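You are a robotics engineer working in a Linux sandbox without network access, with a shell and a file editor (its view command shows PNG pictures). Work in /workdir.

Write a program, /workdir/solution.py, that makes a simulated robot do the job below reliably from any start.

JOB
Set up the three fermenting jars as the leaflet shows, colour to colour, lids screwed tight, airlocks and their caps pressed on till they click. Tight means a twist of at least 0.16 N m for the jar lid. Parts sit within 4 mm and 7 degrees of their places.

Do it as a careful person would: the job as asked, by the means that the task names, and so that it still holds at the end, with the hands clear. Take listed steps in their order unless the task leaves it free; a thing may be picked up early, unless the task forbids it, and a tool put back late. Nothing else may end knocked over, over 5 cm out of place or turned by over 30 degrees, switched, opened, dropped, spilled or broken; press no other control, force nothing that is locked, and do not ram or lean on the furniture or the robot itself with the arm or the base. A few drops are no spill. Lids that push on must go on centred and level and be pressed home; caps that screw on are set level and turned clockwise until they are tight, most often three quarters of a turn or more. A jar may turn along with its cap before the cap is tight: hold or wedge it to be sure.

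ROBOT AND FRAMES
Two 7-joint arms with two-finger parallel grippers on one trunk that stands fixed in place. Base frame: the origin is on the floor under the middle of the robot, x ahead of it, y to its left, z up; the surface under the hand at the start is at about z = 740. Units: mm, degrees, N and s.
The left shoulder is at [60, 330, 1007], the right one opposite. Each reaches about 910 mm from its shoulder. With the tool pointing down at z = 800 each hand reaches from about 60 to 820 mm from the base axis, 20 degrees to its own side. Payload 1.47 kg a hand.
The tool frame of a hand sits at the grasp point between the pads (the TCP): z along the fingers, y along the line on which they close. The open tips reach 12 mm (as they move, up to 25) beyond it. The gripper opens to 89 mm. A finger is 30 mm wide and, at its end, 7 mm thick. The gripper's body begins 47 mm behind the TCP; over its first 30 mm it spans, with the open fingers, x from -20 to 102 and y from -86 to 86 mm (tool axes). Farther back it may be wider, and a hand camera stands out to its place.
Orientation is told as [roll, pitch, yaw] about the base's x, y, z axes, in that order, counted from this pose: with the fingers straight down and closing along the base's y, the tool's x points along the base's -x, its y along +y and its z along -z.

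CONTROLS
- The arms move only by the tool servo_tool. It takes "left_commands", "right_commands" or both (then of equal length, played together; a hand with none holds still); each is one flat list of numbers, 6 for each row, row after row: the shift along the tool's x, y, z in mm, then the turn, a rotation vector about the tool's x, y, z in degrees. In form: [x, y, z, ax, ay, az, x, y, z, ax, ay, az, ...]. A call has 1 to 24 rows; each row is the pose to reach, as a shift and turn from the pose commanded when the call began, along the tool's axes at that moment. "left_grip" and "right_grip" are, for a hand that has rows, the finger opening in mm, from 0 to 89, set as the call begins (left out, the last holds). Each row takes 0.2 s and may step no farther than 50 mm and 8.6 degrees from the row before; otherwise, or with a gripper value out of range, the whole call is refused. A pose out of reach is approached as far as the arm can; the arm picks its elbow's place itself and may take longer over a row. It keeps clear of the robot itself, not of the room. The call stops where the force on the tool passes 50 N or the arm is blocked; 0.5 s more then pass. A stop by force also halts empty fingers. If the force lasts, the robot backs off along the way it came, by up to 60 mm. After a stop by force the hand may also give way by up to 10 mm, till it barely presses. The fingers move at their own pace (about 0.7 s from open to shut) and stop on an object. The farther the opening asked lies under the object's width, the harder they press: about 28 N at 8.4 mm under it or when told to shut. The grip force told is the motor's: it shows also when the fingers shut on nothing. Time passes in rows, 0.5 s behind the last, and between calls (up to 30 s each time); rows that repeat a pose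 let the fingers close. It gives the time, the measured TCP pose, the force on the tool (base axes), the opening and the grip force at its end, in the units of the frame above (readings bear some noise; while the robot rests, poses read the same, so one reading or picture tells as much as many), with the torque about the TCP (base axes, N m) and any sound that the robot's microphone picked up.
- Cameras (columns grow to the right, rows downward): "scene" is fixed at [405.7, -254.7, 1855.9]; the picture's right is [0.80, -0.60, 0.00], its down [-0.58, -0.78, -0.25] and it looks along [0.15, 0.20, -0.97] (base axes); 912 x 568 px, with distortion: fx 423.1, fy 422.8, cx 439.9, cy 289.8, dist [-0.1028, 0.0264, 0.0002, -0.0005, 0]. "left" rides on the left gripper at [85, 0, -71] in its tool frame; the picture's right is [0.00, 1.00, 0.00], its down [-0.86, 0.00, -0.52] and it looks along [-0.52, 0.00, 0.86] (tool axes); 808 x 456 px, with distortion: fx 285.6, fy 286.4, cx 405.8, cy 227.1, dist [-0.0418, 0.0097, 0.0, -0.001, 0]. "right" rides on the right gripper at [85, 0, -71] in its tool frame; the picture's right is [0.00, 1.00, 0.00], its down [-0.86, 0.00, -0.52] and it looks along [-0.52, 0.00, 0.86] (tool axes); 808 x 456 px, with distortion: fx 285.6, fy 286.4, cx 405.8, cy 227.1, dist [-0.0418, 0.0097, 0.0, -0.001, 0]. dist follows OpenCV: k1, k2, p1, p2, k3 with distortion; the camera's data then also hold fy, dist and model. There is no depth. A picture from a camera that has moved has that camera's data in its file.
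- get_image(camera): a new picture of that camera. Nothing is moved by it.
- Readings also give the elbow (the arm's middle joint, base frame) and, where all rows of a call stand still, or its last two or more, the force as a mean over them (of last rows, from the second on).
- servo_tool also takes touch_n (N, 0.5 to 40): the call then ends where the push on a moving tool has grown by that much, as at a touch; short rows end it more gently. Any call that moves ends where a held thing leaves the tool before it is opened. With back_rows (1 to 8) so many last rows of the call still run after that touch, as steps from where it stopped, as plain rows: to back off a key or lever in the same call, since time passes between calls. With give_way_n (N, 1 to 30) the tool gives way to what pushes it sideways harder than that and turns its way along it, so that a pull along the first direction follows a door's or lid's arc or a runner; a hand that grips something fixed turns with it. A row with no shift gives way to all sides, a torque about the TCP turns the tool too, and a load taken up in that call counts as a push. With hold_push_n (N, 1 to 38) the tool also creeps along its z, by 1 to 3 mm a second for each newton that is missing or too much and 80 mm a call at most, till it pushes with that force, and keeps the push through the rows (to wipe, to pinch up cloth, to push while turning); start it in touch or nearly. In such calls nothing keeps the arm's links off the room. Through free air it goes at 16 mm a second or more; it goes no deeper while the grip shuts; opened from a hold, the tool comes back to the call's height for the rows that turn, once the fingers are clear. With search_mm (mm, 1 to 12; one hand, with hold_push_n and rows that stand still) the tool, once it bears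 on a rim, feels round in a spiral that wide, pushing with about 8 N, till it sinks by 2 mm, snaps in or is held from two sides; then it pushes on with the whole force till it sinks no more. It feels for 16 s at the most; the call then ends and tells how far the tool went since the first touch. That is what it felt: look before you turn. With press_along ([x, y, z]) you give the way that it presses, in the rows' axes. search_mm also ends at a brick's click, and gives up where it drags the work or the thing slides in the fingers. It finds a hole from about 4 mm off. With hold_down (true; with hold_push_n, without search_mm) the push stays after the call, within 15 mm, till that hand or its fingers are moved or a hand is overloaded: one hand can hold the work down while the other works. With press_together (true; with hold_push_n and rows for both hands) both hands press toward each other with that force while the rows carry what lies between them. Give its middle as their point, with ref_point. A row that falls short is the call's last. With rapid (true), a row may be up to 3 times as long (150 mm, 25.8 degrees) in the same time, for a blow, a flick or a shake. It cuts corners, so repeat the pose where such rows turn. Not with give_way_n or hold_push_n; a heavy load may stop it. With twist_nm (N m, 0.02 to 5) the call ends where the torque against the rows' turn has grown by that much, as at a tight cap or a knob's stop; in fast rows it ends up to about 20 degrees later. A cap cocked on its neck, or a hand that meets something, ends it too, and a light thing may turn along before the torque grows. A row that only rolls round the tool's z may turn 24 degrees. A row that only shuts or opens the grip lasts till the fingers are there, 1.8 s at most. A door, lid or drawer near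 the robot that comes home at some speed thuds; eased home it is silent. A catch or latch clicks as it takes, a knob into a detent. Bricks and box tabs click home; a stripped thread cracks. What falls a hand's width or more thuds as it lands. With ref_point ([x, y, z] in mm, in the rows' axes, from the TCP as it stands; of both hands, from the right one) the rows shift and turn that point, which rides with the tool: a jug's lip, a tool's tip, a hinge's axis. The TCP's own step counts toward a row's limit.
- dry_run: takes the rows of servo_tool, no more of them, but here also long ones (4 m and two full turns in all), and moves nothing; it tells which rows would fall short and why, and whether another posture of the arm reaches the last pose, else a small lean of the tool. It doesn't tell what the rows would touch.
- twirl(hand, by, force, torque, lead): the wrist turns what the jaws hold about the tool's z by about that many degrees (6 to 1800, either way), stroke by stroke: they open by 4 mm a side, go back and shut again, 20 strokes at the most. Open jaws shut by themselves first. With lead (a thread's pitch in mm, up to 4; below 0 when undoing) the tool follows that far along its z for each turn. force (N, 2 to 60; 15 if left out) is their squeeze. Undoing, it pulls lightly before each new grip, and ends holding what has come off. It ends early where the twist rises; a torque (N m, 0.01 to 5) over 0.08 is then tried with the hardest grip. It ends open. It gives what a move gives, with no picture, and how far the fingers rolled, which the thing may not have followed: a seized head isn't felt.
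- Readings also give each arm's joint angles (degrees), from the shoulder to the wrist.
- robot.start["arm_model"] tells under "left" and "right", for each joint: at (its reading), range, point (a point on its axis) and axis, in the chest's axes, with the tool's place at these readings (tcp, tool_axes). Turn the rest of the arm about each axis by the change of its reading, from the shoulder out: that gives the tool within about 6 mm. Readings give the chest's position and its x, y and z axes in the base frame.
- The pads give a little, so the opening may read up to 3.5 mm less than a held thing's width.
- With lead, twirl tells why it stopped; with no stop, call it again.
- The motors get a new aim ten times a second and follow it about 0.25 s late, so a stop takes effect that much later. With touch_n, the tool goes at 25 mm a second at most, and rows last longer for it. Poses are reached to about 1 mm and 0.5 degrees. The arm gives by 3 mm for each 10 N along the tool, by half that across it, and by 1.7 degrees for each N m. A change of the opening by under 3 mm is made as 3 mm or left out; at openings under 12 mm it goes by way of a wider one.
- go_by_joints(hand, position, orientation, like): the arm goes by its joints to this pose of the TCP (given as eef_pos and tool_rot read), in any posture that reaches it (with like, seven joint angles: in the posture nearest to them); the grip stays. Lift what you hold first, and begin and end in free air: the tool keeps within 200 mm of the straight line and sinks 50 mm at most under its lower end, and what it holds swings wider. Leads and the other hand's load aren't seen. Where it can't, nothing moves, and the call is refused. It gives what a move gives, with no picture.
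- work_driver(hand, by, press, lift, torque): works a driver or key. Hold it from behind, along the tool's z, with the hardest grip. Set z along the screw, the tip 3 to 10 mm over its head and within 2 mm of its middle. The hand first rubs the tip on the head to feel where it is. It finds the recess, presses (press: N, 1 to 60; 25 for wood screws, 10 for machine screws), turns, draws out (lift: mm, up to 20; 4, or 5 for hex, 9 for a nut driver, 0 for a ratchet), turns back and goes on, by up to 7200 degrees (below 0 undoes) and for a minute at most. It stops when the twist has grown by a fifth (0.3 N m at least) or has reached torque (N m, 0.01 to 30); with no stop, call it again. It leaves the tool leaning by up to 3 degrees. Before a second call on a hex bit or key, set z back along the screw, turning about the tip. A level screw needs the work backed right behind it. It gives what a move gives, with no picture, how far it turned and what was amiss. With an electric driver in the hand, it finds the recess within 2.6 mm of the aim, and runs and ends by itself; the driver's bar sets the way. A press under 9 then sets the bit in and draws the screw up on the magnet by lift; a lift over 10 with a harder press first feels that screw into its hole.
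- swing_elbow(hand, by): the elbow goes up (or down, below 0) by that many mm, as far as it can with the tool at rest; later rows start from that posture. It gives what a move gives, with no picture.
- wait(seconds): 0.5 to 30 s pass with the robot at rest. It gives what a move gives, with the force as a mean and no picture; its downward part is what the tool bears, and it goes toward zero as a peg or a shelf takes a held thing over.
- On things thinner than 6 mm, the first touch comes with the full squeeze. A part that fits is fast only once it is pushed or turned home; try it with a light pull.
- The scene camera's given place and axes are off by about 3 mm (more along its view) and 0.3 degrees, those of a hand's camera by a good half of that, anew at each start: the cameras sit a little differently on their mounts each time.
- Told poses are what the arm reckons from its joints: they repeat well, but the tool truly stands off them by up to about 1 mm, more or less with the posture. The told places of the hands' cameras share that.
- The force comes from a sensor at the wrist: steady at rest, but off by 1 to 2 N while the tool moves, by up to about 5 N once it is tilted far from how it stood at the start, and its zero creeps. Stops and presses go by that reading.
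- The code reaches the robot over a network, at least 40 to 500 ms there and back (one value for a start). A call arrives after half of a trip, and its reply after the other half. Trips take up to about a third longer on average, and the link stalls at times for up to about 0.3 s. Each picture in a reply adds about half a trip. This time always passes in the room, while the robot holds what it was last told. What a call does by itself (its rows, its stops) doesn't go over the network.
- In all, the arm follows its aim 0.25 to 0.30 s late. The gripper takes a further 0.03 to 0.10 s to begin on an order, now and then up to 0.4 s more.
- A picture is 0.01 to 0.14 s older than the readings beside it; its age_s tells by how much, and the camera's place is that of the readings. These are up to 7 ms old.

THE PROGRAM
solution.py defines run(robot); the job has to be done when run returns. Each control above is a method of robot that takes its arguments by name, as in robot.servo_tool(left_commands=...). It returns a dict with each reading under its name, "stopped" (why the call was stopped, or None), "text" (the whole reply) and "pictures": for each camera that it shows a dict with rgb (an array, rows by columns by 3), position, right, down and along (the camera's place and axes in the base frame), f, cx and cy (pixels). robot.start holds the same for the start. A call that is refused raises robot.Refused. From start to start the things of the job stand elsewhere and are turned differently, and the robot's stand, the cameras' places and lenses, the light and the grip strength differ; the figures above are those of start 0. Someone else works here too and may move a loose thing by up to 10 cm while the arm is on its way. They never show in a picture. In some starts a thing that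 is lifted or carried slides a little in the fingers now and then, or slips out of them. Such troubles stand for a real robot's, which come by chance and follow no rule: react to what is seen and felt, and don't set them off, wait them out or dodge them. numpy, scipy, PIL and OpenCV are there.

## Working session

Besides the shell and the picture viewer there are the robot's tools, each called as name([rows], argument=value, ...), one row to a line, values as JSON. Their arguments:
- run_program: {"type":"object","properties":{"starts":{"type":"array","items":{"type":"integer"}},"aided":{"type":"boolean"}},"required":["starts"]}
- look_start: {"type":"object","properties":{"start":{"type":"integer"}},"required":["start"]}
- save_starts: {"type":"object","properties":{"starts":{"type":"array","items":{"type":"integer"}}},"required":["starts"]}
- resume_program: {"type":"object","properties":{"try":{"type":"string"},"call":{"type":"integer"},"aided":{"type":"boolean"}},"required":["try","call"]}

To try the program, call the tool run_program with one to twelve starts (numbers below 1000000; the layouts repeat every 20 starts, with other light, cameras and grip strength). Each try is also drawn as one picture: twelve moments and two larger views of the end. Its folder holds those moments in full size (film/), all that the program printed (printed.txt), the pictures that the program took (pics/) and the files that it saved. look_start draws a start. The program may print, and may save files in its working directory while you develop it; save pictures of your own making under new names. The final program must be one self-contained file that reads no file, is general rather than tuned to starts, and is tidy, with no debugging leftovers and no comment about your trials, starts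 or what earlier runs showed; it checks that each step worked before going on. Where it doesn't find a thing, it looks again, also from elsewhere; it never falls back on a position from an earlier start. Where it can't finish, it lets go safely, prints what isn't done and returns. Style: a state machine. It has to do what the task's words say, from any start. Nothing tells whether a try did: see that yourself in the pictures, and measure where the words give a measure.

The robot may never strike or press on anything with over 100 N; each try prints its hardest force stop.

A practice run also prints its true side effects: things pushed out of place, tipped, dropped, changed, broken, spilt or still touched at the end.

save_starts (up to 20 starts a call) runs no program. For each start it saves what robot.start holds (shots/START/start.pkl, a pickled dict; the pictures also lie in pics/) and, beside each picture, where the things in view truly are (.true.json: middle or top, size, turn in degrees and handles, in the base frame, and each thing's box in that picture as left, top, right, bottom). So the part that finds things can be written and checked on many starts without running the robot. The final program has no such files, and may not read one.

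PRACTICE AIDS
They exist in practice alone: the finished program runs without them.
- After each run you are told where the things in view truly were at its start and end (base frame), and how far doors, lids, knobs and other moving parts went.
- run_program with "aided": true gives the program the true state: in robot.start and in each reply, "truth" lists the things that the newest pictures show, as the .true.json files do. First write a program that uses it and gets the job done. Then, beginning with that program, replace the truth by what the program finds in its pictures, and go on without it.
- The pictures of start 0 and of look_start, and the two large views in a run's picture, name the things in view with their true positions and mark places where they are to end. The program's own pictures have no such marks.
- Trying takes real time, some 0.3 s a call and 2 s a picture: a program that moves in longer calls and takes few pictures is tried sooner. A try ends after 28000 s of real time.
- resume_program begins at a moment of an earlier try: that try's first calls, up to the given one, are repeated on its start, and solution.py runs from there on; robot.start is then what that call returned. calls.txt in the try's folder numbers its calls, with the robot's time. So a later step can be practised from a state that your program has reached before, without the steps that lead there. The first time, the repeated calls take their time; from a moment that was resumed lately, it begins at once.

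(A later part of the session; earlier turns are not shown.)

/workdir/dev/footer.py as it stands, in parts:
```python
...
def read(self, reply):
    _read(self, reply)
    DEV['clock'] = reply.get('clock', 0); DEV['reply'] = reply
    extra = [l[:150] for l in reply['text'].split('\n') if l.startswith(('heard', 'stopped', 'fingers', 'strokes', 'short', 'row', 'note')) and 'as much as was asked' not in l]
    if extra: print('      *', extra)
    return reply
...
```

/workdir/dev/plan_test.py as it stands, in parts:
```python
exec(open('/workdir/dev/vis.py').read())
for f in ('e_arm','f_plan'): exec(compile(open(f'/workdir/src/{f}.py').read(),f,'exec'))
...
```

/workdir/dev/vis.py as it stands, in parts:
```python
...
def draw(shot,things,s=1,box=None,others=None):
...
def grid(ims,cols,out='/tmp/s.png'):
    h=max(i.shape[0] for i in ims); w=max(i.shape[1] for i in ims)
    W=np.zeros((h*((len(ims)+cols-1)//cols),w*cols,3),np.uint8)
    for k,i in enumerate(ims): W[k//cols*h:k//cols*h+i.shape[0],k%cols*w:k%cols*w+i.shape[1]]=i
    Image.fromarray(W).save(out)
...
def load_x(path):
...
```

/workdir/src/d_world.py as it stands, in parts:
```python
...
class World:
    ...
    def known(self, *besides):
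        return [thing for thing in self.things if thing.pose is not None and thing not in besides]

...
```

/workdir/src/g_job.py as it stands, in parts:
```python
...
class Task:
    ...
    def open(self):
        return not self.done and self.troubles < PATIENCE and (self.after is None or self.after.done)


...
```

run_program(starts=[1,2,3,4,5,6,7,8], aided=true)

```text
start 1: the simulator could not run this start; take another

start 2: the program ran to its end; ended at 943 s after 404 calls; force stops 0; side effects: none; picture: runs/013_start2/film.png
truly, at the start (base frame, mm): jar stand middle [581.0, -142.0, 755.0], turned -91.0 degrees; cabbage jar middle [716.0, 230.0, 778.0], turned -1.0 degrees; pickling weight middle [759.0, -90.0, 752.0], turned -83.0 degrees; airlock bell middle [473.0, -585.0, 755.0], turned 157.0 degrees; beetroot jar middle [631.0, 306.0, 778.0], turned -159.0 degrees; pickling weight middle [533.0, 342.0, 752.0], turned 145.0 degrees; airlock bell middle [490.0, -214.0, 755.0], turned 138.0 degrees; carrot jar middle [640.0, 142.0, 778.0], turned 5.0 degrees; pickling weight middle [897.0, 235.0, 752.0], turned -1.0 degrees; airlock bell middle [703.0, -157.0, 755.0], turned 10.0 degrees; wooden tamper middle [465.0, -347.0, 799.0], turned 83.0 degrees; date slate middle [780.0, -23.0, 770.0], turned -50.0 degrees; jar lid middle [740.0, 144.0, 751.0], turned 57.0 degrees; airlock cup middle [381.0, -299.0, 757.0], turned -98.0 degrees; airlock cap middle [533.0, -481.0, 746.0], turned -143.0 degrees; jar lid middle [673.0, 51.0, 751.0], turned -177.0 degrees
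truly, at the end (base frame, mm): jar stand middle [581.0, -142.0, 755.0], turned -91.0 degrees; cabbage jar middle [965.0, 256.0, 778.0], turned 70.0 degrees; pickling weight middle [577.0, -74.0, 764.0], turned -100.0 degrees; airlock bell middle [473.0, -585.0, 755.0], turned 157.0 degrees; beetroot jar middle [587.0, -143.0, 790.0], turned 89.0 degrees; pickling weight middle [963.0, 259.0, 800.0], turned -175.0 degrees; airlock bell middle [490.0, -214.0, 755.0], turned 138.0 degrees; carrot jar middle [586.0, -218.0, 790.0], turned 89.0 degrees; pickling weight middle [604.0, -49.0, 765.0], turned -39.0 degrees; airlock bell middle [703.0, -157.0, 755.0], turned 10.0 degrees; wooden tamper middle [583.0, -279.0, 811.0], turned 82.0 degrees; date slate middle [590.0, -5.0, 782.0], turned -92.0 degrees; jar lid middle [740.0, 144.0, 751.0], turned 57.0 degrees; airlock cup middle [381.0, -299.0, 757.0], turned -98.0 degrees; airlock cap middle [533.0, -481.0, 746.0], turned -143.0 degrees; jar lid middle [673.0, 51.0, 751.0], turned -177.0 degrees
 -53]
   896 carry l [589.5   3.9 842.6] yaw 89 lean 30 o 6.0 j [40, 33, -19, 100, 53, 50, -102]
      x125 in hand slate [-0.8 -0.2  0.2 -0.   0.2 -0.1] score 0.15 true-est [ 0.6 -1.  -0. ]
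      lower 5 from [ 0.5  0.4 27.7] to [0.3 0.  4.3] touch True part-goal [ 0.3 -0.2 -0.3] F [0.1 0.2 0. ] M [-0.01, 0.01, 0.0] o 6.0
   902 seat l [589.5   3.1 812.2] yaw 88 lean 30 o 6.0 j [39, 36, -17, 100, 55, 47, -105]
      x126 sits slate True 0.53 true-est [ 1.  -1.3  0.1]
   908 verify l [590.1  -3.5 881.4] yaw 88 lean 0 o 14.8 j [54, 38, -30, 82, 21, 65, -71]
== 908 cpu 107 tamper at [ 465.2 -347.4  798.5] -> stand: right grip 0 cost 0.0 leans [0, 0] psi [3, -7]
      x127 measure tamper True 0.45 moved [0.4 1.2 0. ] [ 0. -0. -0.] true-est [-0.6 -0.8  0.5]
      x127 measure purple airlock True 0.43 moved [ 1.2  0.9 -0. ] [-0.  -0.  -0.7]
   916 approach r [ 463.7 -347.1  927.8] yaw -179 lean 0 o 38.0 j [33, -12, -34, 134, -8, 56, 3]
      lower 5 from [ 0.3 -0.9 39.6] to [-0.   0.4 -0.1] touch False  F [-0.6 -0.4  0.6] M [0.05, -0.09, 0.02] o 38.0
   923 grasp r [ 465.7 -345.7  862.3] yaw -180 lean 0 o 23.5 j [33, -4, -35, 139, -3, 44, 0]
   927 carry r [ 584.  -277.2  904.4] yaw 179 lean 0 o 23.5 j [35, 16, -32, 110, 10, 57, -1]
      x128 in hand tamper [-0.3 -0.1 -0.2 -0.1  0.1  0. ] score 0.42 true-est [-0.8 -1.1  0. ]
      lower 5 from [ 0.2 -0.5 27.8] to [0.4 0.  5.1] touch True part-goal [ 0.2 -0.4  0.4] F [-0.5  0.   1. ] M [0.03, -0.17, 0.01] o 23.5
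   933 seat r [ 584.4 -278.2  874.3] yaw 179 lean 0 o 23.5 j [34, 19, -31, 111, 12, 53, -2]
      x129 sits tamper True 0.34 true-est [-0.7 -0.6  0.5]
   939 verify r [ 584.3 -278.   939.2] yaw 179 lean 0 o 32.5 j [34, 14, -31, 106, 8, 62, 1]
   943 finish r [ 469.8 -460.1 1010. ] yaw 162 lean 0 o 32.5 j [25, -12, -39, 119, -8, 70, 7]
Not done: the weight for the cabbage jar.
Not done: the weight for the beetroot jar.
Not done: the weight for the carrot jar.
Not done: the green lid for the cabbage jar.
Not done: the purple lid for the beetroot jar.
Not done: the orange lid for the carrot jar.
Not done: the green airlock for the green lid.
Not done: the purple airlock for the purple lid.
Not done: the orange airlock for the orange lid.
Not done: the bell for the green airlock.
Not done: the bell for the purple airlock.
Not done: the bell for the orange airlock.
Not done: the green cap for the green airlock.
Not done: the purple cap for the purple airlock.
Not done: the orange cap for the orange airlock.

start 3: the simulator could not run this start; take another

start 4: the program ran to its end; ended at 1062 s after 469 calls; force stops 0; side effects: none; picture: runs/013_start4/film.png
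truly, at the start (base frame, mm): jar stand middle [521.0, 27.0, 755.0], turned 4.0 degrees; cabbage jar middle [593.0, 169.0, 778.0], turned 70.0 degrees; pickling weight middle [510.0, 158.0, 752.0], turned -56.0 degrees; airlock bell middle [566.0, -503.0, 755.0], turned -63.0 degrees; beetroot jar middle [763.0, 389.0, 778.0], turned 143.0 degrees; pickling weight middle [606.0, 278.0, 752.0], turned -79.0 degrees; airlock bell middle [589.0, -226.0, 755.0], turned 153.0 degrees; carrot jar middle [662.0, 436.0, 778.0], turned 146.0 degrees; pickling weight middle [796.0, 190.0, 752.0], turned -166.0 degrees; airlock bell middle [774.0, -60.0, 755.0], turned -162.0 degrees; wooden tamper middle [624.0, -289.0, 799.0], turned -63.0 degrees; date slate middle [730.0, 191.0, 770.0], turned 125.0 degrees; jar lid middle [450.0, 375.0, 751.0], turned -114.0 degrees; airlock cup middle [626.0, -90.0, 757.0], turned 129.0 degrees; airlock cap middle [470.0, -307.0, 746.0], turned -44.0 degrees; jar lid middle [521.0, 255.0, 751.0], turned 90.0 degrees
truly, at the end (base frame, mm): jar stand middle [521.0, 27.0, 755.0], turned 4.0 degrees; cabbage jar middle [445.0, 27.0, 790.0], turned 95.0 degrees; beetroot jar middle [514.0, 32.0, 796.0], turned -176.0 degrees; pickling weight middle [505.0, 31.0, 817.0], turned -105.0 degrees; carrot jar middle [591.0, 37.0, 797.0], turned -176.0 degrees; pickling weight middle [445.0, 28.0, 812.0], turned 139.0 degrees; wooden tamper middle [639.0, 380.0, 754.0], turned -52.0 degrees; date slate middle [384.0, 24.0, 782.0], turned -176.0 degrees; jar lid middle [445.0, 27.0, 828.0], turned 134.0 degrees; airlock cup middle [445.0, 27.0, 865.0], turned -83.0 degrees; airlock cap middle [445.0, 27.0, 898.0], turned 7.0 degrees;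 jar lid middle [505.0, 32.0, 832.0], turned -13.0 degrees; airlock cup middle [495.0, 31.0, 869.0], turned -88.0 degrees; airlock cap middle [487.0, 31.0, 901.0], turned 153.0 degrees; jar lid middle [578.0, 37.0, 832.0], turned 159.0 degrees; airlock cup middle [564.0, 36.0, 867.0], turned -72.0 degrees
, 0, 62, 5]
      lower 5 from [ 0.1 -0.5 39.9] to [0.2 0.  0.8] touch False  F [ 0.9 -0.1  0.5] M [0.03, 0.13, 0.0] o 37.8
   856 grasp r [ 624.  -289.9  863.1] yaw 180 lean 0 o 23.7 j [3, 24, 1, 102, 0, 53, 4]
Trouble: the right arm did not get there (None)
Trouble: the right arm did not get there (None)
   868 recover r [648.6  35.2 955. ] yaw -177 lean 0 o 23.0 j [30, 57, 6, 32, -5, 90, 30]
Trouble: the right arm did not get there (None)
Trouble: the right arm did not get there (None)
   876 recover r [649.1  34.8 953.9] yaw -176 lean 0 o 22.7 j [30, 58, 5, 30, -5, 91, 29]
   879 carry r [658.5  40.4 904.7] yaw -177 lean 0 o 22.7 j [30, 60, 5, 36, -4, 84, 30]
      x82 in hand tamper [ 3.2 -0.  -0.2 -0.   4.   0. ] score 0.10
      x82 measure stand True 0.48 moved [-1.4 -2.   0. ] [ 0.  -0.   0.1] true-est [0.1 0.6 0.1]
      lower 5 from [ 0.2  1.2 32.3] to [-1.7  0.2 30.8] touch False part-goal [ 2.5  0.5 26.2] F [ 0.5 -0.1 -0.2] M [0.03, 0.06, -0.01] o 22.7
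Trouble: the tamper did not go in
Trouble: the right arm did not get there (None)
   888 recover r [643.5  31.4 950.2] yaw -177 lean 2 o 22.7 j [30, 58, 3, 32, -2, 92, 29]
   895 carry r [656.2  38.9 903.7] yaw -27 lean 4 o 22.7 j [24, 54, 19, 48, -19, 78, -114]
      x83 in hand tamper [ 3.5  0.  -0.3 -0.   3.8  0. ] score 0.15
      lower 5 from [-0.7 -0.2 28.1] to [ 0.2  0.  -0.2] touch False part-goal [-0.6  0.1 -4.9] F [ 0.  -0.5  0.1] M [0.08, 0.01, 0.0] o 22.7
   901 seat r [655.   41.5 869.1] yaw -27 lean 8 o 22.7 j [25, 52, 18, 58, -22, 69, -110]
      x84 sits tamper False 0.03
      x87 sits tamper False 0.01
      x88 measure tamper False 0.06 moved [0. 0. 0.] [0. 0. 0.]
Trouble: the tamper does not sit in its place
   930 recover r [ 632.4   24.9 1007.6] yaw -28 lean 0 o 32.0 j [26, 54, 21, 31, -16, 97, -115]
      seek tamper -
      seek tamper -
      seek tamper -
   954 search l [657.2  39.3 960.2] yaw -86 lean 0 o 89.0 j [30, 43, -8, 57, 6, 81, 117]
      seek tamper -
      seek tamper -
      seek tamper -
   1006 search r [ 432.  -291.3  999.7] yaw 180 lean 0 o 89.0 j [15, -20, -8, 131, -3, 68, 9]
      seek tamper -
      seek tamper -
      seek tamper -
   1058 search r [ 453.5 -364.6 1000. ] yaw -180 lean 0 o 89.0 j [24, -18, -26, 128, -8, 68, 2]
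   1058 search r [ 453.5 -364.6 1000. ] yaw -180 lean 0 o 89.0 j [24, -18, -26, 128, -8, 68, 2]
   1062 finish r [ 469.7 -460.2 1009.9] yaw 162 lean 0 o 89.0 j [17, -11, -32, 119, -6, 70, 5]
Not done: the tamper for the stand.

start 5: the program ran to its end; ended at 1018 s after 443 calls; force stops 1, the hardest at 185 N; side effects: none; picture: runs/013_start5/film.png
truly, at the start (base frame, mm): jar stand middle [579.0, -193.0, 755.0], turned -92.0 degrees; cabbage jar middle [667.0, 85.0, 778.0], turned -118.0 degrees; pickling weight middle [466.0, 95.0, 752.0], turned 117.0 degrees; airlock bell middle [708.0, -74.0, 755.0], turned 18.0 degrees; beetroot jar middle [660.0, 346.0, 778.0], turned -85.0 degrees; pickling weight middle [476.0, -20.0, 752.0], turned 78.0 degrees; airlock bell middle [643.0, -563.0, 755.0], turned -162.0 degrees; carrot jar middle [865.0, 225.0, 778.0], turned -133.0 degrees; pickling weight middle [418.0, 211.0, 752.0], turned -29.0 degrees; airlock bell middle [471.0, -464.0, 755.0], turned -93.0 degrees; wooden tamper middle [672.0, -128.0, 799.0], turned -96.0 degrees; date slate middle [791.0, -375.0, 770.0], turned -44.0 degrees; jar lid middle [706.0, 212.0, 751.0], turned 168.0 degrees; airlock cup middle [507.0, -566.0, 757.0], turned -112.0 degrees; airlock cap middle [650.0, -634.0, 746.0], turned -133.0 degrees; jar lid middle [726.0, -5.0, 751.0], turned 163.0 degrees
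truly, at the end (base frame, mm): jar stand middle [579.0, -193.0, 755.0], turned -92.0 degrees; cabbage jar middle [588.0, -116.0, 790.0], turned 178.0 degrees; pickling weight middle [597.0, -174.0, 772.0], turned 138.0 degrees; airlock bell middle [708.0, -74.0, 755.0], turned 18.0 degrees; beetroot jar middle [361.0, 173.0, 768.0], turned -99.0 degrees; pickling weight middle [588.0, -114.0, 812.0], turned 63.0 degrees; airlock bell middle [643.0, -563.0, 755.0], turned -162.0 degrees; carrot jar middle [582.0, -270.0, 790.0], turned 178.0 degrees; pickling weight middle [583.0, -197.0, 764.0], turned -66.0 degrees; wooden tamper middle [580.0, -329.0, 811.0], turned -113.0 degrees; date slate middle [590.0, -55.0, 782.0], turned -92.0 degrees; jar lid middle [588.0, -116.0, 828.0], turned 37.0 degrees; airlock cup middle [588.0, -116.0, 865.0], turned -61.0 degrees; airlock cap middle [588.0, -116.0, 898.0], turned -74.0 degrees; jar lid middle [726.0, -5.0, 751.0], turned 163.0 degrees; airlock cup middle [722.0, -228.0, 757.0], turned -140.0 degrees
.5] touch False  F [-0.3  0.2  0.2] M [-0.01, -0.03, 0.01] o 19.5
   969 grasp r [ 789.2 -370.9  801.5] yaw -44 lean 15 o 6.1 j [-4, 56, 6, 63, -20, 51, -126]
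   976 carry r [590.2 -50.2 843. ] yaw -92 lean 15 o 6.1 j [29, 39, 4, 82, -16, 69, -48]
      x113 in hand slate [-0.3  0.2 -1.3  0.  -0.2  0. ] score 0.47 true-est [-0.2  0.1  0.2]
      lower 5 from [-0.5  0.2 28.8] to [ 0.9 -0.3  6.1] touch True part-goal [ 0.8 -0.1  1.4] F [-0.7  0.1  0.7] M [-0.06, -0.08, 0.03] o 6.1
   982 seat r [590.8 -51.3 813.6] yaw -93 lean 15 o 6.1 j [29, 41, 4, 83, -16, 65, -47]
      x114 sits slate True 0.38 true-est [ 0.5 -0.4  0. ]
   988 verify r [590.9 -54.5 943.4] yaw -92 lean 0 o 14.7 j [21, 26, 9, 86, -4, 68, -58]
== 988 cpu 86 tamper at [ 673.3 -127.   798.5] -> stand: right grip 0 cost 0.0 leans [0, 0] psi [-3, -2]
      x115 measure tamper True 0.34 moved [-0.7 -0.2  0. ] [ 0. -0.  0.] true-est [-0.6 -0.9  0.5]
      x115 measure orange lid True 0.55 moved [-0.4  1.5  0. ] [0. 0. 0.]
      x115 measure orange cap True 0.62 moved [-0.2 -1.9 -0. ] [ 0.  0. -0.]
   992 approach r [ 673.  -126.7  926.5] yaw -165 lean 0 o 38.1 j [22, 38, -5, 70, 3, 72, 2]
      lower 5 from [ 0.4 -0.3 39.8] to [-0.2 -0.4  0.2] touch False  F [-0.4  0.  -0.2] M [-0.03, -0.08, 0.02] o 38.1
   999 grasp r [ 672.5 -127.   862.5] yaw -165 lean 0 o 23.7 j [21, 40, -4, 77, 3, 63, 2]
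   1004 carry r [ 578.9 -329.2  904.4] yaw 178 lean 0 o 24.0 j [10, 13, -11, 112, 3, 56, 0]
      x116 in hand tamper [ 0.3 -0.2  1.2 -0.1  0.  -0. ] score 0.38 true-est [ 0.8  0.  -0.6] tilt 2
      lower 5 from [ 0.  -0.1 27.7] to [0.7 0.5 5.1] touch True part-goal [0.8 0.1 0.4] F [-0.6  0.   0.2] M [-0.03, -0.11, 0.02] o 24.0
   1010 seat r [ 579.9 -328.6  875.6] yaw 178 lean 0 o 24.0 j [10, 16, -10, 113, 4, 52, 0]
      x117 sits tamper True 0.34 true-est [ 0.6 -0.1  0.6]
   1015 verify r [ 580.3 -328.6  939.3] yaw 178 lean 0 o 33.3 j [10, 11, -10, 108, 2, 61, 1]
   1018 finish r [ 470.  -459.6 1009.6] yaw 162 lean 0 o 33.6 j [2, -9, -18, 120, -3, 70, 3]
Not done: the weight for the beetroot jar.
Not done: the weight for the carrot jar.
Not done: the purple lid for the beetroot jar.
Not done: the orange lid for the carrot jar.
Not done: the purple airlock for the purple lid.
Not done: the orange airlock for the orange lid.
Not done: the bell for the purple airlock.
Not done: the bell for the orange airlock.
Not done: the purple cap for the purple airlock.
Not done: the orange cap for the orange airlock.

start 6: the program ran to its end; ended at 1241 s after 480 calls; force stops 0; side effects: none; picture: runs/013_start6/film.png
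truly, at the start (base frame, mm): jar stand middle [475.0, -140.0, 755.0], turned 161.0 degrees; cabbage jar middle [721.0, 193.0, 778.0], turned -113.0 degrees; pickling weight middle [797.0, 33.0, 752.0], turned -17.0 degrees; airlock bell middle [666.0, -472.0, 755.0], turned -42.0 degrees; beetroot jar middle [733.0, 361.0, 778.0], turned 91.0 degrees; pickling weight middle [910.0, 251.0, 752.0], turned -175.0 degrees; airlock bell middle [650.0, -414.0, 755.0], turned 60.0 degrees; carrot jar middle [470.0, 10.0, 778.0], turned 72.0 degrees; pickling weight middle [407.0, 83.0, 752.0], turned -176.0 degrees; airlock bell middle [466.0, -302.0, 755.0], turned 160.0 degrees; wooden tamper middle [699.0, 33.0, 799.0], turned 129.0 degrees; date slate middle [718.0, -209.0, 770.0], turned -112.0 degrees; jar lid middle [628.0, 311.0, 751.0], turned 15.0 degrees; airlock cup middle [440.0, -423.0, 757.0], turned 63.0 degrees; airlock cap middle [621.0, -317.0, 746.0], turned 163.0 degrees; jar lid middle [638.0, 113.0, 751.0], turned 13.0 degrees
truly, at the end (base frame, mm): jar stand middle [476.0, -140.0, 755.0], turned 159.0 degrees; cabbage jar middle [546.0, -171.0, 790.0], turned -111.0 degrees; pickling weight middle [472.0, -144.0, 812.0], turned -23.0 degrees; beetroot jar middle [474.0, -144.0, 790.0], turned 70.0 degrees; pickling weight middle [403.0, -117.0, 812.0], turned 118.0 degrees; carrot jar middle [404.0, -117.0, 790.0], turned -21.0 degrees; pickling weight middle [547.0, -171.0, 812.0], turned 149.0 degrees; wooden tamper middle [346.0, -96.0, 811.0], turned 93.0 degrees; date slate middle [845.0, -366.0, 762.0], turned 17.0 degrees; jar lid middle [546.0, -171.0, 828.0], turned -110.0 degrees; airlock cup middle [546.0, -171.0, 865.0],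 turned -48.0 degrees; airlock cap middle [546.0, -171.0, 898.0], turned -172.0 degrees; jar lid middle [474.0, -144.0, 828.0], turned -130.0 degrees; airlock cup middle [474.0, -144.0, 865.0], turned 59.0 degrees; airlock cap middle [474.0, -144.0, 898.0], turned -134.0 degrees; jar lid middle [404.0, -117.0, 827.0], turned 112.0 degrees
one)
   1079 recover r [ 674.7 -206.  1046.7] yaw 103 lean 11 o 14.8 j [7, 34, 0, 57, 11, 90, 84]
      seek slate -
      seek slate -
      seek slate -
   1094 search r [ 674.3 -204.9  960.1] yaw -48 lean 0 o 88.8 j [-9, 35, 30, 74, -17, 75, -111]
      seek slate [239.  75.] 0.25
   1156 search r [ 433.  -290.2  999.2] yaw 180 lean 0 o 88.8 j [2, -20, 3, 131, 1, 68, 5]
== 1156 cpu 103 slate at [239.3  74.9 769.9] -> stand: right grip 2 cost 1.0 leans [15, 15] psi [21, -31]
      x100 measure slate False 0.00 moved [0. 0. 0.] [0. 0. 0.]
      seek slate -
Trouble: the slate is gone
   1168 recover r [238.8  78.3 932.5] yaw -90 lean 15 o 19.6 j [35, 10, 36, 111, -11, 76, -14]
      elbow [ 45. -34. -41. 135. -22.  74. -17.] -> [ 26. -28. -26. 135. -12.  70. -26.]
      elbow [ 43. -39. -20. 146. -13.  72. -62.] -> [ 20. -36.  -2. 147.  -1.  70. -74.]
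      elbow [  51.  -31.    3.  146.    2.   64. -122.] -> [  51.  -31.    3.  147.    2.   64. -122.]
      seek slate -
      seek slate -
      seek slate -
   1198 search l [238.9  75.2 959.9] yaw -115 lean 0 o 88.4 j [-2, -48, 46, 144, 33, 75, 89]
   1198 search l [238.9  75.2 959.9] yaw -115 lean 0 o 88.4 j [-2, -48, 46, 144, 33, 75, 89]
== 1198 cpu 106 tamper at [698.9  31.6 798.5] -> stand: right grip 1 cost 0.5 leans [15, 15] psi [2, -54]
      elbow [ -2. -48.  46. 144.  33.  75.  89.] -> [ 39. -32.  14. 146.   8.  65. 113.]
      x104 measure tamper True 0.42 moved [-0.5  0.4  0. ] [-0. -0. -0.] true-est [0.6 1.  0.5]
   1211 approach r [695.5  29.3 927.4] yaw -149 lean 15 o 37.6 j [22, 45, 12, 63, -9, 57, 3]
      lower 5 from [ 0.4 -0.5 39.9] to [ 0.   0.2 -0.7] touch False  F [-0.3  0.4  0.4] M [-0.09, 0.0, -0.02] o 37.6
   1218 grasp r [695.2  30.3 861.4] yaw -149 lean 15 o 23.6 j [22, 48, 11, 69, -10, 49, 3]
   1225 carry r [342.7 -95.6 903.3] yaw 174 lean 15 o 23.6 j [25, -23, 20, 153, -6, 39, 54]
      x105 in hand tamper [-0.2  0.  -0.2  0.1  0.5  0. ] score 0.39 true-est [ 0.7  0.1 -0.4]
      lower 5 from [ 0.1 -0.2 27.6] to [0.5 0.4 4.7] touch True part-goal [ 0.8 -0.4  0.1] F [-0.6  0.2  1. ] M [-0.08, -0.05, -0.02] o 23.6
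   1231 seat r [343.9 -95.  873.5] yaw 174 lean 15 o 23.6 j [23, -18, 22, 154, -8, 34, 57]
      x106 sits tamper True 0.33 true-est [-0.7 -0.3  0.5]
   1237 verify r [346.7 -95.  942.3] yaw 174 lean 0 o 32.4 j [26, -18, 13, 139, 4, 59, 42]
   1241 finish r [ 470.1 -459.6 1011.3] yaw 162 lean 0 o 32.4 j [4, -9, -20, 119, -3, 70, 3]
Not done: the slate for the stand.

start 7: the program ran to its end; ended at 1038 s after 430 calls; force stops 6, the hardest at 136 N; side effects: none; picture: runs/013_start7/film.png
truly, at the start (base frame, mm): jar stand middle [507.0, -60.0, 755.0], turned -94.0 degrees; cabbage jar middle [538.0, 434.0, 778.0], turned -78.0 degrees; pickling weight middle [645.0, -96.0, 752.0], turned -77.0 degrees; airlock bell middle [565.0, -362.0, 755.0], turned -140.0 degrees; beetroot jar middle [598.0, 258.0, 778.0], turned 133.0 degrees; pickling weight middle [755.0, 302.0, 752.0], turned -55.0 degrees; airlock bell middle [594.0, -174.0, 755.0], turned -6.0 degrees; carrot jar middle [751.0, 199.0, 778.0], turned -79.0 degrees; pickling weight middle [368.0, 215.0, 752.0], turned -143.0 degrees; airlock bell middle [500.0, -451.0, 755.0], turned -147.0 degrees; wooden tamper middle [599.0, 133.0, 799.0], turned -90.0 degrees; date slate middle [787.0, -265.0, 770.0], turned 48.0 degrees; jar lid middle [722.0, 404.0, 751.0], turned -109.0 degrees; airlock cup middle [667.0, -302.0, 757.0], turned 91.0 degrees; airlock cap middle [805.0, -366.0, 746.0], turned 170.0 degrees; jar lid middle [739.0, 81.0, 751.0], turned -149.0 degrees
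truly, at the end (base frame, mm): jar stand middle [520.0, -61.0, 755.0], turned -102.0 degrees; cabbage jar middle [711.0, 373.0, 768.0], turned -24.0 degrees; pickling weight middle [542.0, 11.0, 764.0], turned -31.0 degrees; beetroot jar middle [581.0, 404.0, 768.0], turned 127.0 degrees; pickling weight middle [544.0, 358.0, 752.0], turned -149.0 degrees; airlock bell middle [594.0, -174.0, 755.0], turned -6.0 degrees; carrot jar middle [509.0, -136.0, 790.0], turned 168.0 degrees; pickling weight middle [509.0, -137.0, 812.0], turned 43.0 degrees; airlock bell middle [500.0, -451.0, 755.0], turned -147.0 degrees; wooden tamper middle [494.0, -195.0, 811.0], turned -178.0 degrees; date slate middle [554.0, 73.0, 782.0], turned 78.0 degrees; jar lid middle [747.0, 459.0, 751.0], turned -144.0 degrees; airlock cup middle [667.0, -302.0, 757.0], turned 91.0 degrees; airlock cap middle [805.0, -366.0, 746.0], turned 170.0 degrees; jar lid middle [739.0, 81.0, 751.0], turned -149.0 degrees; airlock cup middle [719.0, -122.0, 757.0], turned 54.0 degrees
moved [0. 0. 0.] [0. 0. 0.] true-est [12.1  0.2  0.1]
      x91 measure stand False 0.13 moved [0. 0. 0.] [0. 0. 0.] true-est [12.1  0.2  0.1]
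      seek stand [520. -61.] 0.57
Trouble: the place of the slate is not where it was
   980 recover r [ 507.1  -61.6 1025.2] yaw -29 lean 0 o 5.9 j [12, 9, 20, 97, -3, 74, -118]
   984 carry r [552.3  68.3 843.3] yaw -102 lean 15 o 5.9 j [24, 32, 15, 98, 3, 39, -45]
      x92 in hand slate [-0.  -0.1  0.   0.  -0.2 -0. ] score 0.41 true-est [-0.1 -0.   0.2]
      lower 5 from [ 0.3  0.3 27.6] to [-0.1  0.2  4.7] touch True part-goal [0.1 0.2 0.1] F [-0.5  0.6 -0.8] M [-0.1, -0.02, -0.04] o 5.9
   990 seat r [552.8  68.9 813.4] yaw -102 lean 16 o 5.9 j [24, 35, 15, 100, 3, 34, -45]
      x93 sits slate True 0.46 true-est [-0.3  0.4  0.1]
   997 verify r [553.5  72.7 896.4] yaw -102 lean 0 o 14.8 j [32, 37, 11, 78, -7, 66, -34]
== 997 cpu 93 tamper at [599.2 132.5 798.5] -> stand: left grip 0 cost 0.6 leans [0, 0] psi [5, -52]
      x94 measure tamper True 0.44 moved [0.1 0.5 0. ] [ 0. -0. -0.] true-est [-0.3  0.   0.5]
   1005 approach l [600.7 132.8 927.9] yaw 165 lean 0 o 38.0 j [42, 24, -26, 94, 12, 64, -2]
      lower 5 from [ 0.5  0.4 40.2] to [-0.2 -0.1  0.2] touch False  F [ 0.2 -0.1  0.2] M [0.02, 0.01, 0.0] o 38.0
   1013 grasp l [599.1 132.8 862.5] yaw 165 lean 0 o 23.6 j [41, 28, -24, 99, 13, 56, -4]
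   1020 carry l [ 492.2 -194.2  902.5] yaw 77 lean 0 o 23.6 j [54, 48, -7, 57, 6, 76, -55]
      x95 in hand tamper [ 0.3 -0.2  0.   0.   0.3 -0. ] score 0.37 true-est [-0.1  0.2  0.1] tilt 1
      lower 5 from [ 0.2 -0.1 28.2] to [-0.4 -1.   5.3] touch True part-goal [-0.8 -1.1  0.6] F [ 0.3 -0.1  0.2] M [-0.03, -0.01, -0.01] o 23.6
   1027 seat l [ 495.2 -196.4  874.7] yaw 77 lean 0 o 23.6 j [54, 50, -7, 58, 5, 72, -55]
      x96 sits tamper True 0.36 true-est [-2.   0.4  0.5]
   1032 verify l [ 495.3 -196.1  942.4] yaw 77 lean 0 o 32.4 j [53, 50, -6, 47, 5, 83, -54]
   1038 finish l [ 471.   460.6 1006.3] yaw -162 lean 0 o 32.4 j [24, -11, -39, 120, -7, 69, 6]
Not done: the weight for the cabbage jar.
Not done: the weight for the beetroot jar.
Not done: the green lid for the cabbage jar.
Not done: the purple lid for the beetroot jar.
Not done: the green airlock for the green lid.
Not done: the purple airlock for the purple lid.
Not done: the bell for the green airlock.
Not done: the bell for the purple airlock.
Not done: the green cap for the green airlock.
Not done: the purple cap for the purple airlock.

start 8: the program ran to its end; ended at 1148 s after 493 calls; force stops 0; side effects: none; picture: runs/013_start8/film.png
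truly, at the start (base frame, mm): jar stand middle [533.0, -67.0, 755.0], turned -94.0 degrees; cabbage jar middle [738.0, -47.0, 778.0], turned 35.0 degrees; pickling weight middle [681.0, 57.0, 752.0], turned -29.0 degrees; airlock bell middle [744.0, -191.0, 755.0], turned -54.0 degrees; beetroot jar middle [610.0, 171.0, 778.0], turned -69.0 degrees; pickling weight middle [539.0, 278.0, 752.0], turned 57.0 degrees; airlock bell middle [745.0, -115.0, 755.0], turned 156.0 degrees; carrot jar middle [664.0, 447.0, 778.0], turned -20.0 degrees; pickling weight middle [470.0, 198.0, 752.0], turned -139.0 degrees; airlock bell middle [640.0, -392.0, 755.0], turned -151.0 degrees; wooden tamper middle [431.0, -169.0, 799.0], turned 116.0 degrees; date slate middle [737.0, 249.0, 770.0], turned -91.0 degrees; jar lid middle [625.0, 267.0, 751.0], turned -112.0 degrees; airlock cup middle [655.0, -170.0, 757.0], turned -81.0 degrees; airlock cap middle [841.0, -472.0, 746.0], turned -99.0 degrees; jar lid middle [876.0, 260.0, 751.0], turned 167.0 degrees
truly, at the end (base frame, mm): jar stand middle [535.0, -66.0, 755.0], turned -99.0 degrees; cabbage jar middle [572.0, 215.0, 768.0], turned 123.0 degrees; pickling weight middle [531.0, -142.0, 812.0], turned -68.0 degrees; beetroot jar middle [541.0, -67.0, 790.0], turned 171.0 degrees; pickling weight middle [541.0, -68.0, 812.0], turned 33.0 degrees; airlock bell middle [745.0, -115.0, 755.0], turned 156.0 degrees; carrot jar middle [529.0, -141.0, 790.0], turned -100.0 degrees; pickling weight middle [636.0, 144.0, 752.0], turned -143.0 degrees; wooden tamper middle [517.0, -201.0, 811.0], turned -133.0 degrees; date slate middle [562.0, 70.0, 782.0], turned 81.0 degrees; jar lid middle [625.0, 267.0, 751.0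], turned -112.0 degrees; airlock cup middle [655.0, -170.0, 757.0], turned -81.0 degrees; airlock cap middle [841.0, -472.0, 746.0], turned -99.0 degrees; jar lid middle [541.0, -67.0, 827.0], turned 37.0 degrees; airlock cup middle [541.0, -67.0, 865.0], turned 54.0 degrees; airlock cap middle [541.0, -67.0, 898.0], turned -10.0 degrees
 [563.8  69.6 856.7] yaw -99 lean 0 o 6.1 j [50, 28, -27, 102, 15, 54, 98]
   1086 carry l [563.6  69.3 843.3] yaw -99 lean 0 o 6.1 j [49, 29, -25, 102, 15, 52, 98]
      x108 in hand slate [-0.2  0.  -0.2  0.  -0.2  0. ] score 0.48 true-est [-0.4  1.   0.4]
      lower 5 from [-0.7  0.3 28.3] to [ 0.9 -0.4  5.4] touch True part-goal [-0.  -0.   0.7] F [ 1.  -0.3 -0.1] M [0.0, 0.14, 0.0] o 6.1
   1092 seat l [562.9  70.1 814.3] yaw -99 lean 0 o 6.1 j [48, 31, -24, 104, 16, 48, 97]
      x109 sits slate True 0.50 true-est [-0.9  1.4  0.1]
   1098 verify l [563.4  68.3 881.3] yaw -99 lean 0 o 14.8 j [49, 25, -25, 100, 13, 57, 100]
== 1098 cpu 92 tamper at [ 431.3 -170.   798.5] -> stand: right grip 0 cost 0.1 leans [0, 0] psi [-53, 65]
      x110 measure tamper True 0.47 moved [-0.6  1.1  0. ] [-0. -0. -0.] true-est [ 0.3 -0.1  0.5]
   1105 approach r [ 432.  -169.6  927.5] yaw 150 lean 0 o 38.0 j [12, -10, 11, 134, 2, 55, 51]
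      lower 5 from [-0.5  0.2 39.4] to [ 0.  -0.4  0.6] touch False  F [ 0.  -0.3  0.4] M [0.07, 0.0, 0.0] o 38.0
   1112 grasp r [ 430.8 -169.3  862.9] yaw 150 lean 0 o 23.2 j [12, -4, 12, 140, 1, 44, 52]
   1120 carry r [ 517.  -202.6  904.3] yaw -100 lean 0 o 23.2 j [14, 5, 1, 122, 0, 53, -65]
      x111 in hand tamper [-16.7   0.   -3.1   0.  -19.8   0. ] score 0.45 true-est [ 2.9 15.9 -3.7]
      lower 5 from [ 0.3  0.4 27.9] to [ 0.7  0.1 22.9] touch True part-goal [ 0.7  0.3 18.2] F [0.2 0.1 0.6] M [-0.07, 0.02, 0.0] o 23.2
Trouble: the tamper did not go in
   1128 recover r [ 516.4 -206.3  916.8] yaw -100 lean 20 o 23.2 j [9, 0, -1, 128, 26, 48, -89]
   1132 carry r [ 515.7 -206.3  903. ] yaw -100 lean 20 o 23.2 j [9, 2, 0, 129, 27, 46, -90]
      x112 in hand tamper [6.6 0.1 1.9 0.  8.6 0. ] score 0.42 true-est [ 0.2  0.7 -0.9] tilt 10
      lower 5 from [ 0.9 -0.5 28.1] to [ 0.3 -0.   5.6] touch True part-goal [-1.1  0.7  0.9] F [ 0.5 -0.2  0.9] M [-0.02, -0.05, -0.02] o 23.2
   1138 seat r [ 516.1 -202.7  874.6] yaw -99 lean 11 o 23.2 j [11, 5, 1, 128, 15, 44, -80]
      x113 sits tamper True 0.25 true-est [-0.3 -0.1  0.5]
   1144 verify r [ 516.8 -201.2  942.8] yaw -99 lean 0 o 32.5 j [13, 2, 3, 118, 0, 60, -65]
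   1148 finish r [ 469.4 -460.3 1010. ] yaw 162 lean 0 o 32.5 j [-6, -9, -10, 120, -2, 70, 2]
Not done: the weight for the cabbage jar.
Not done: the green lid for the cabbage jar.
Not done: the green airlock for the green lid.
Not done: the bell for the green airlock.
Not done: the green cap for the green airlock.
```

```bash
cd /workdir; cat > dev/tr.sh <<'E'
#!/bin/bash
# brief log of a try
grep -n -E "^==|Trouble|\*|False [0-9]|seek|Traceback|Error|Not done|table" runs/$1/printed.txt | grep -v -E "heard: snap'\]|fingers rolled" | sed -E 's/ cpu [0-9]+//; s/ +/ /g' | cut -c1-${2:-150}
E
chmod +x dev/tr.sh; dev/tr.sh 013_start2 | head -60
```

```text
4: seek stand [ 581. -140.] 0.70
5: seek rack [ 685. -437.] 0.49; cabbage jar [716. 231.] 0.37; beetroot jar [631. 304.] 0.42; carrot jar [640. 140.] 0.44; weight [533. 341.] 0.65; we
6: seek green airlock [ 381. -296.] 0.34; purple airlock [ 368. -232.] 0.33; orange airlock [ 710. -358.] 0.28
7:table [ 234. 1062. -788. 492.] cameras [[-0.01, 1.71, -1.34, -0.05, 0.02, 0.06], [1.3, 0.65, 0.68, -0.2, 0.01, -0.05]] missing []
9:== 111 cabbage jar at [716. 230.5 778. ] -> stand: left grip 0 cost 0.2 leans [0, 0] psi [9, 36]
20:== 141 beetroot jar at [631.2 305.4 778. ] -> stand: left grip 0 cost 0.7 leans [0, 0] psi [23, -49]
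32:== 171 carrot jar at [639.9 141.3 778. ] -> stand: right grip 1 cost 0.8 leans [15, 15] psi [-37, 84]
47:== 208 weight at [532.4 342.7 752.6] -> cabbage jar: left grip 0 cost 0.2 leans [0, 0] psi [-1, -9]
57: x28 sits weight False 0.01
58: x31 sits weight False 0.01
59: x32 measure weight False 0.00 moved [0. 0. 0.] [0. 0. 0.]
60:Trouble: the weight does not sit in its place
62:== 265 weight at [758.7 -89.9 752.6] -> cabbage jar: right grip 1 cost 0.4 leans [15, 15] psi [12, -14]
69: x34 measure cabbage jar False 0.02 moved [0. 0. 0.] [0. 0. 0.]
72: x35 sits weight False 0.01
73: x38 sits weight False 0.00
74: x39 measure weight False 0.00 moved [0. 0. 0.] [0. 0. 0.]
75:Trouble: the weight does not sit in its place
77:== 322 weight at [896.5 234.5 752.6] -> cabbage jar: left grip 5 cost 3.1 leans [45, 45] psi [27, -33]
78: x40 measure weight False 0.12 moved [0. 0. 0.] [0. 0. 0.] true-est [ 0.5 0.5 -0.6]
79: seek weight -
80:Trouble: the weight is gone
83: seek weight [883. 231.] 0.64; weight -; weight -
84: seek weight -; weight -
85: seek weight -; weight -
87:== 358 weight at [882.9 230.7 752.6] -> cabbage jar: left grip 3 cost 1.8 leans [30, 30] psi [8, -30]
94: x45 measure cabbage jar False 0.06 moved [0. 0. 0.] [0. 0. 0.]
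97: x46 sits weight False 0.00
98: x49 sits weight False 0.03
99: x50 measure weight False 0.00 moved [0. 0. 0.] [0. 0. 0.]
100:Trouble: the weight does not sit in its place
103: seek weight -; weight -; weight -
104: seek weight -; weight -; weight -
105: seek weight -; weight -; weight -
107: seek weight -; weight -; weight -
108: seek weight -; weight -; weight -
109: seek weight -; weight -; weight -
112: seek weight -; weight -; weight -
113: seek weight -; weight -; weight -
114: seek weight -; weight -; weight -
118: seek weight -; weight -; weight -
119: seek weight -; weight -; weight -
120: seek weight -; weight -; weight -
123: seek weight -; weight -; weight -
124: seek weight -; weight -; weight -
125: seek weight -; weight -; weight -
129: seek weight -; weight -; weight -
130: seek weight -; weight -; weight -
131: seek weight -; weight -; weight -
135: seek weight -; weight -; weight -
136: seek weight -; weight -; weight -
137: seek weight -; weight -; weight -
140: seek weight -; weight -; weight -
141: seek weight -; weight -; weight -
142: seek weight -; weight -; weight -
145:== 875 slate at [779.4 -22.3 769.9] -> stand: left grip 3 cost 1.5 leans [30, 30] psi [-28, -70]
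156:== 908 tamper at [ 465.2 -347.4 798.5] -> stand: right grip 0 cost 0.0 leans [0, 0] psi [3, -7]
169:Not done: the weight for the cabbage jar.
170:Not done: the weight for the beetroot jar.
171:Not done: the weight for the carrot jar.
```

```bash
cd /workdir; sed -n '9,20p;47,62p' runs/013_start2/printed.txt | sed -E 's/ +/ /g' | cut -c1-190; cat > /tmp/v.py <<'E'
exec(open('/workdir/dev/vis.py').read())
run=sys.argv[1]; ims=[]
for n in sys.argv[2:]:
    shot,w,d=load_x(f'/workdir/runs/{run}/x{int(n):03d}')
    im=draw(shot,w.known(),1); cv2.putText(im,f"{n} {d['state']}",(5,20),0,0.7,(255,255,255),2)
    ims.append(im)
grid(ims,2)
E
OMP_NUM_THREADS=1 python3 /tmp/v.py 013_start2 27 28 29 33
```

```text
== 111 cpu 81 cabbage jar at [716. 230.5 778. ] -> stand: left grip 0 cost 0.2 leans [0, 0] psi [9, 36]
 x17 measure cabbage jar True 0.33 moved [-0. -0.6 0. ] [ 0. 0. -0.6] true-est [-0. 0.1 0. ]
 116 approach l [715.3 230.7 861.4] yaw -179 lean 0 o 68.8 j [21, 46, -20, 70, 16, 67, 1]
 lower 5 from [-0.6 -0.3 40.5] to [ 0.5 -0. -0.4] touch False F [0.3 0.1 0.1] M [-0.02, 0.05, -0.01] o 68.8
 124 grasp l [716.6 230.1 797.6] yaw -180 lean 0 o 56.5 j [21, 51, -18, 72, 17, 59, 0]
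 129 carry l [588. -66.3 840. ] yaw 179 lean 0 o 56.5 j [47, 46, -15, 73, 12, 63, 30]
 x18 in hand cabbage jar [-0.3 0.1 -0. -0. -0.5 0. ] score 0.42 true-est [-0.7 -0.5 -0.3]
 lower 6 from [ 0.5 0.3 28.1] to [0.5 0.1 5. ] touch True part-goal [0.7 0.2 0. ] F [ 0.4 0.1 -1.8] M [-0.03, 0.01, 0.0] o 56.0
 135 seat l [588.8 -66.1 809.7] yaw 179 lean 1 o 56.0 j [47, 48, -14, 74, 12, 59, 29]
 x19 sits cabbage jar True 0.37 true-est [ 1.4 -0.6 -0. ]
 141 verify l [588.7 -66.4 897.8] yaw 179 lean 0 o 64.8 j [46, 43, -15, 68, 11, 70, 30]
== 141 cpu 81 beetroot jar at [631.2 305.4 778. ] -> stand: left grip 0 cost 0.7 leans [0, 0] psi [23, -49]
== 208 cpu 83 weight at [532.4 342.7 752.6] -> cabbage jar: left grip 0 cost 0.2 leans [0, 0] psi [-1, -9]
 x26 measure weight True 0.52 moved [-0.1 -1. 0. ] [ 0. 0. -0.] true-est [ 0.7 0.3 -0.6]
 216 approach l [531.8 341.4 846.9] yaw -180 lean 0 o 27.5 j [15, 10, -16, 126, 4, 44, -5]
 lower 5 from [ 0.2 0.9 40.3] to [-0.4 -0.3 0. ] touch False F [ 0.2 -0.1 0.1] M [0.02, 0.04, -0.01] o 27.5
 223 grasp l [531.9 341.4 780.9] yaw 180 lean 0 o 13.5 j [13, 19, -14, 128, 8, 34, -7]
 228 carry l [588.7 -65.9 879.4] yaw 134 lean 0 o 13.5 j [36, 43, 2, 70, -1, 67, -9]
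 x27 in hand weight [ 0.3 -0. 0.3 0. -0.5 0. ] score 0.36 true-est [ 0.1 0.1 -0. ]
 x27 measure cabbage jar True 0.30 moved [ 0.2 -0.3 -0. ] [-0. -0. -0.2] true-est [ 0.5 -0.5 0. ]
 lower 4 from [ 0. -0.4 38.5] to [0.3 0.3 7.8] touch True part-goal [0.4 0.2 3.5] F [ 0.1 -0.1 0.7] M [0.02, 0.02, -0.01] o 13.5
 235 seat l [588.4 -65.9 844. ] yaw 134 lean 1 o 13.5 j [36, 44, 2, 73, -1, 62, -9]
 x28 sits weight False 0.01
 x31 sits weight False 0.01
 x32 measure weight False 0.00 moved [0. 0. 0.] [0. 0. 0.]
Trouble: the weight does not sit in its place
 265 recover l [588.9 -66.1 959.7] yaw -97 lean 0 o 22.8 j [48, 43, -21, 58, 14, 81, 114]
== 265 cpu 84 weight at [758.7 -89.9 752.6] -> cabbage jar: right grip 1 cost 0.4 leans [15, 15] psi [12, -14]
```

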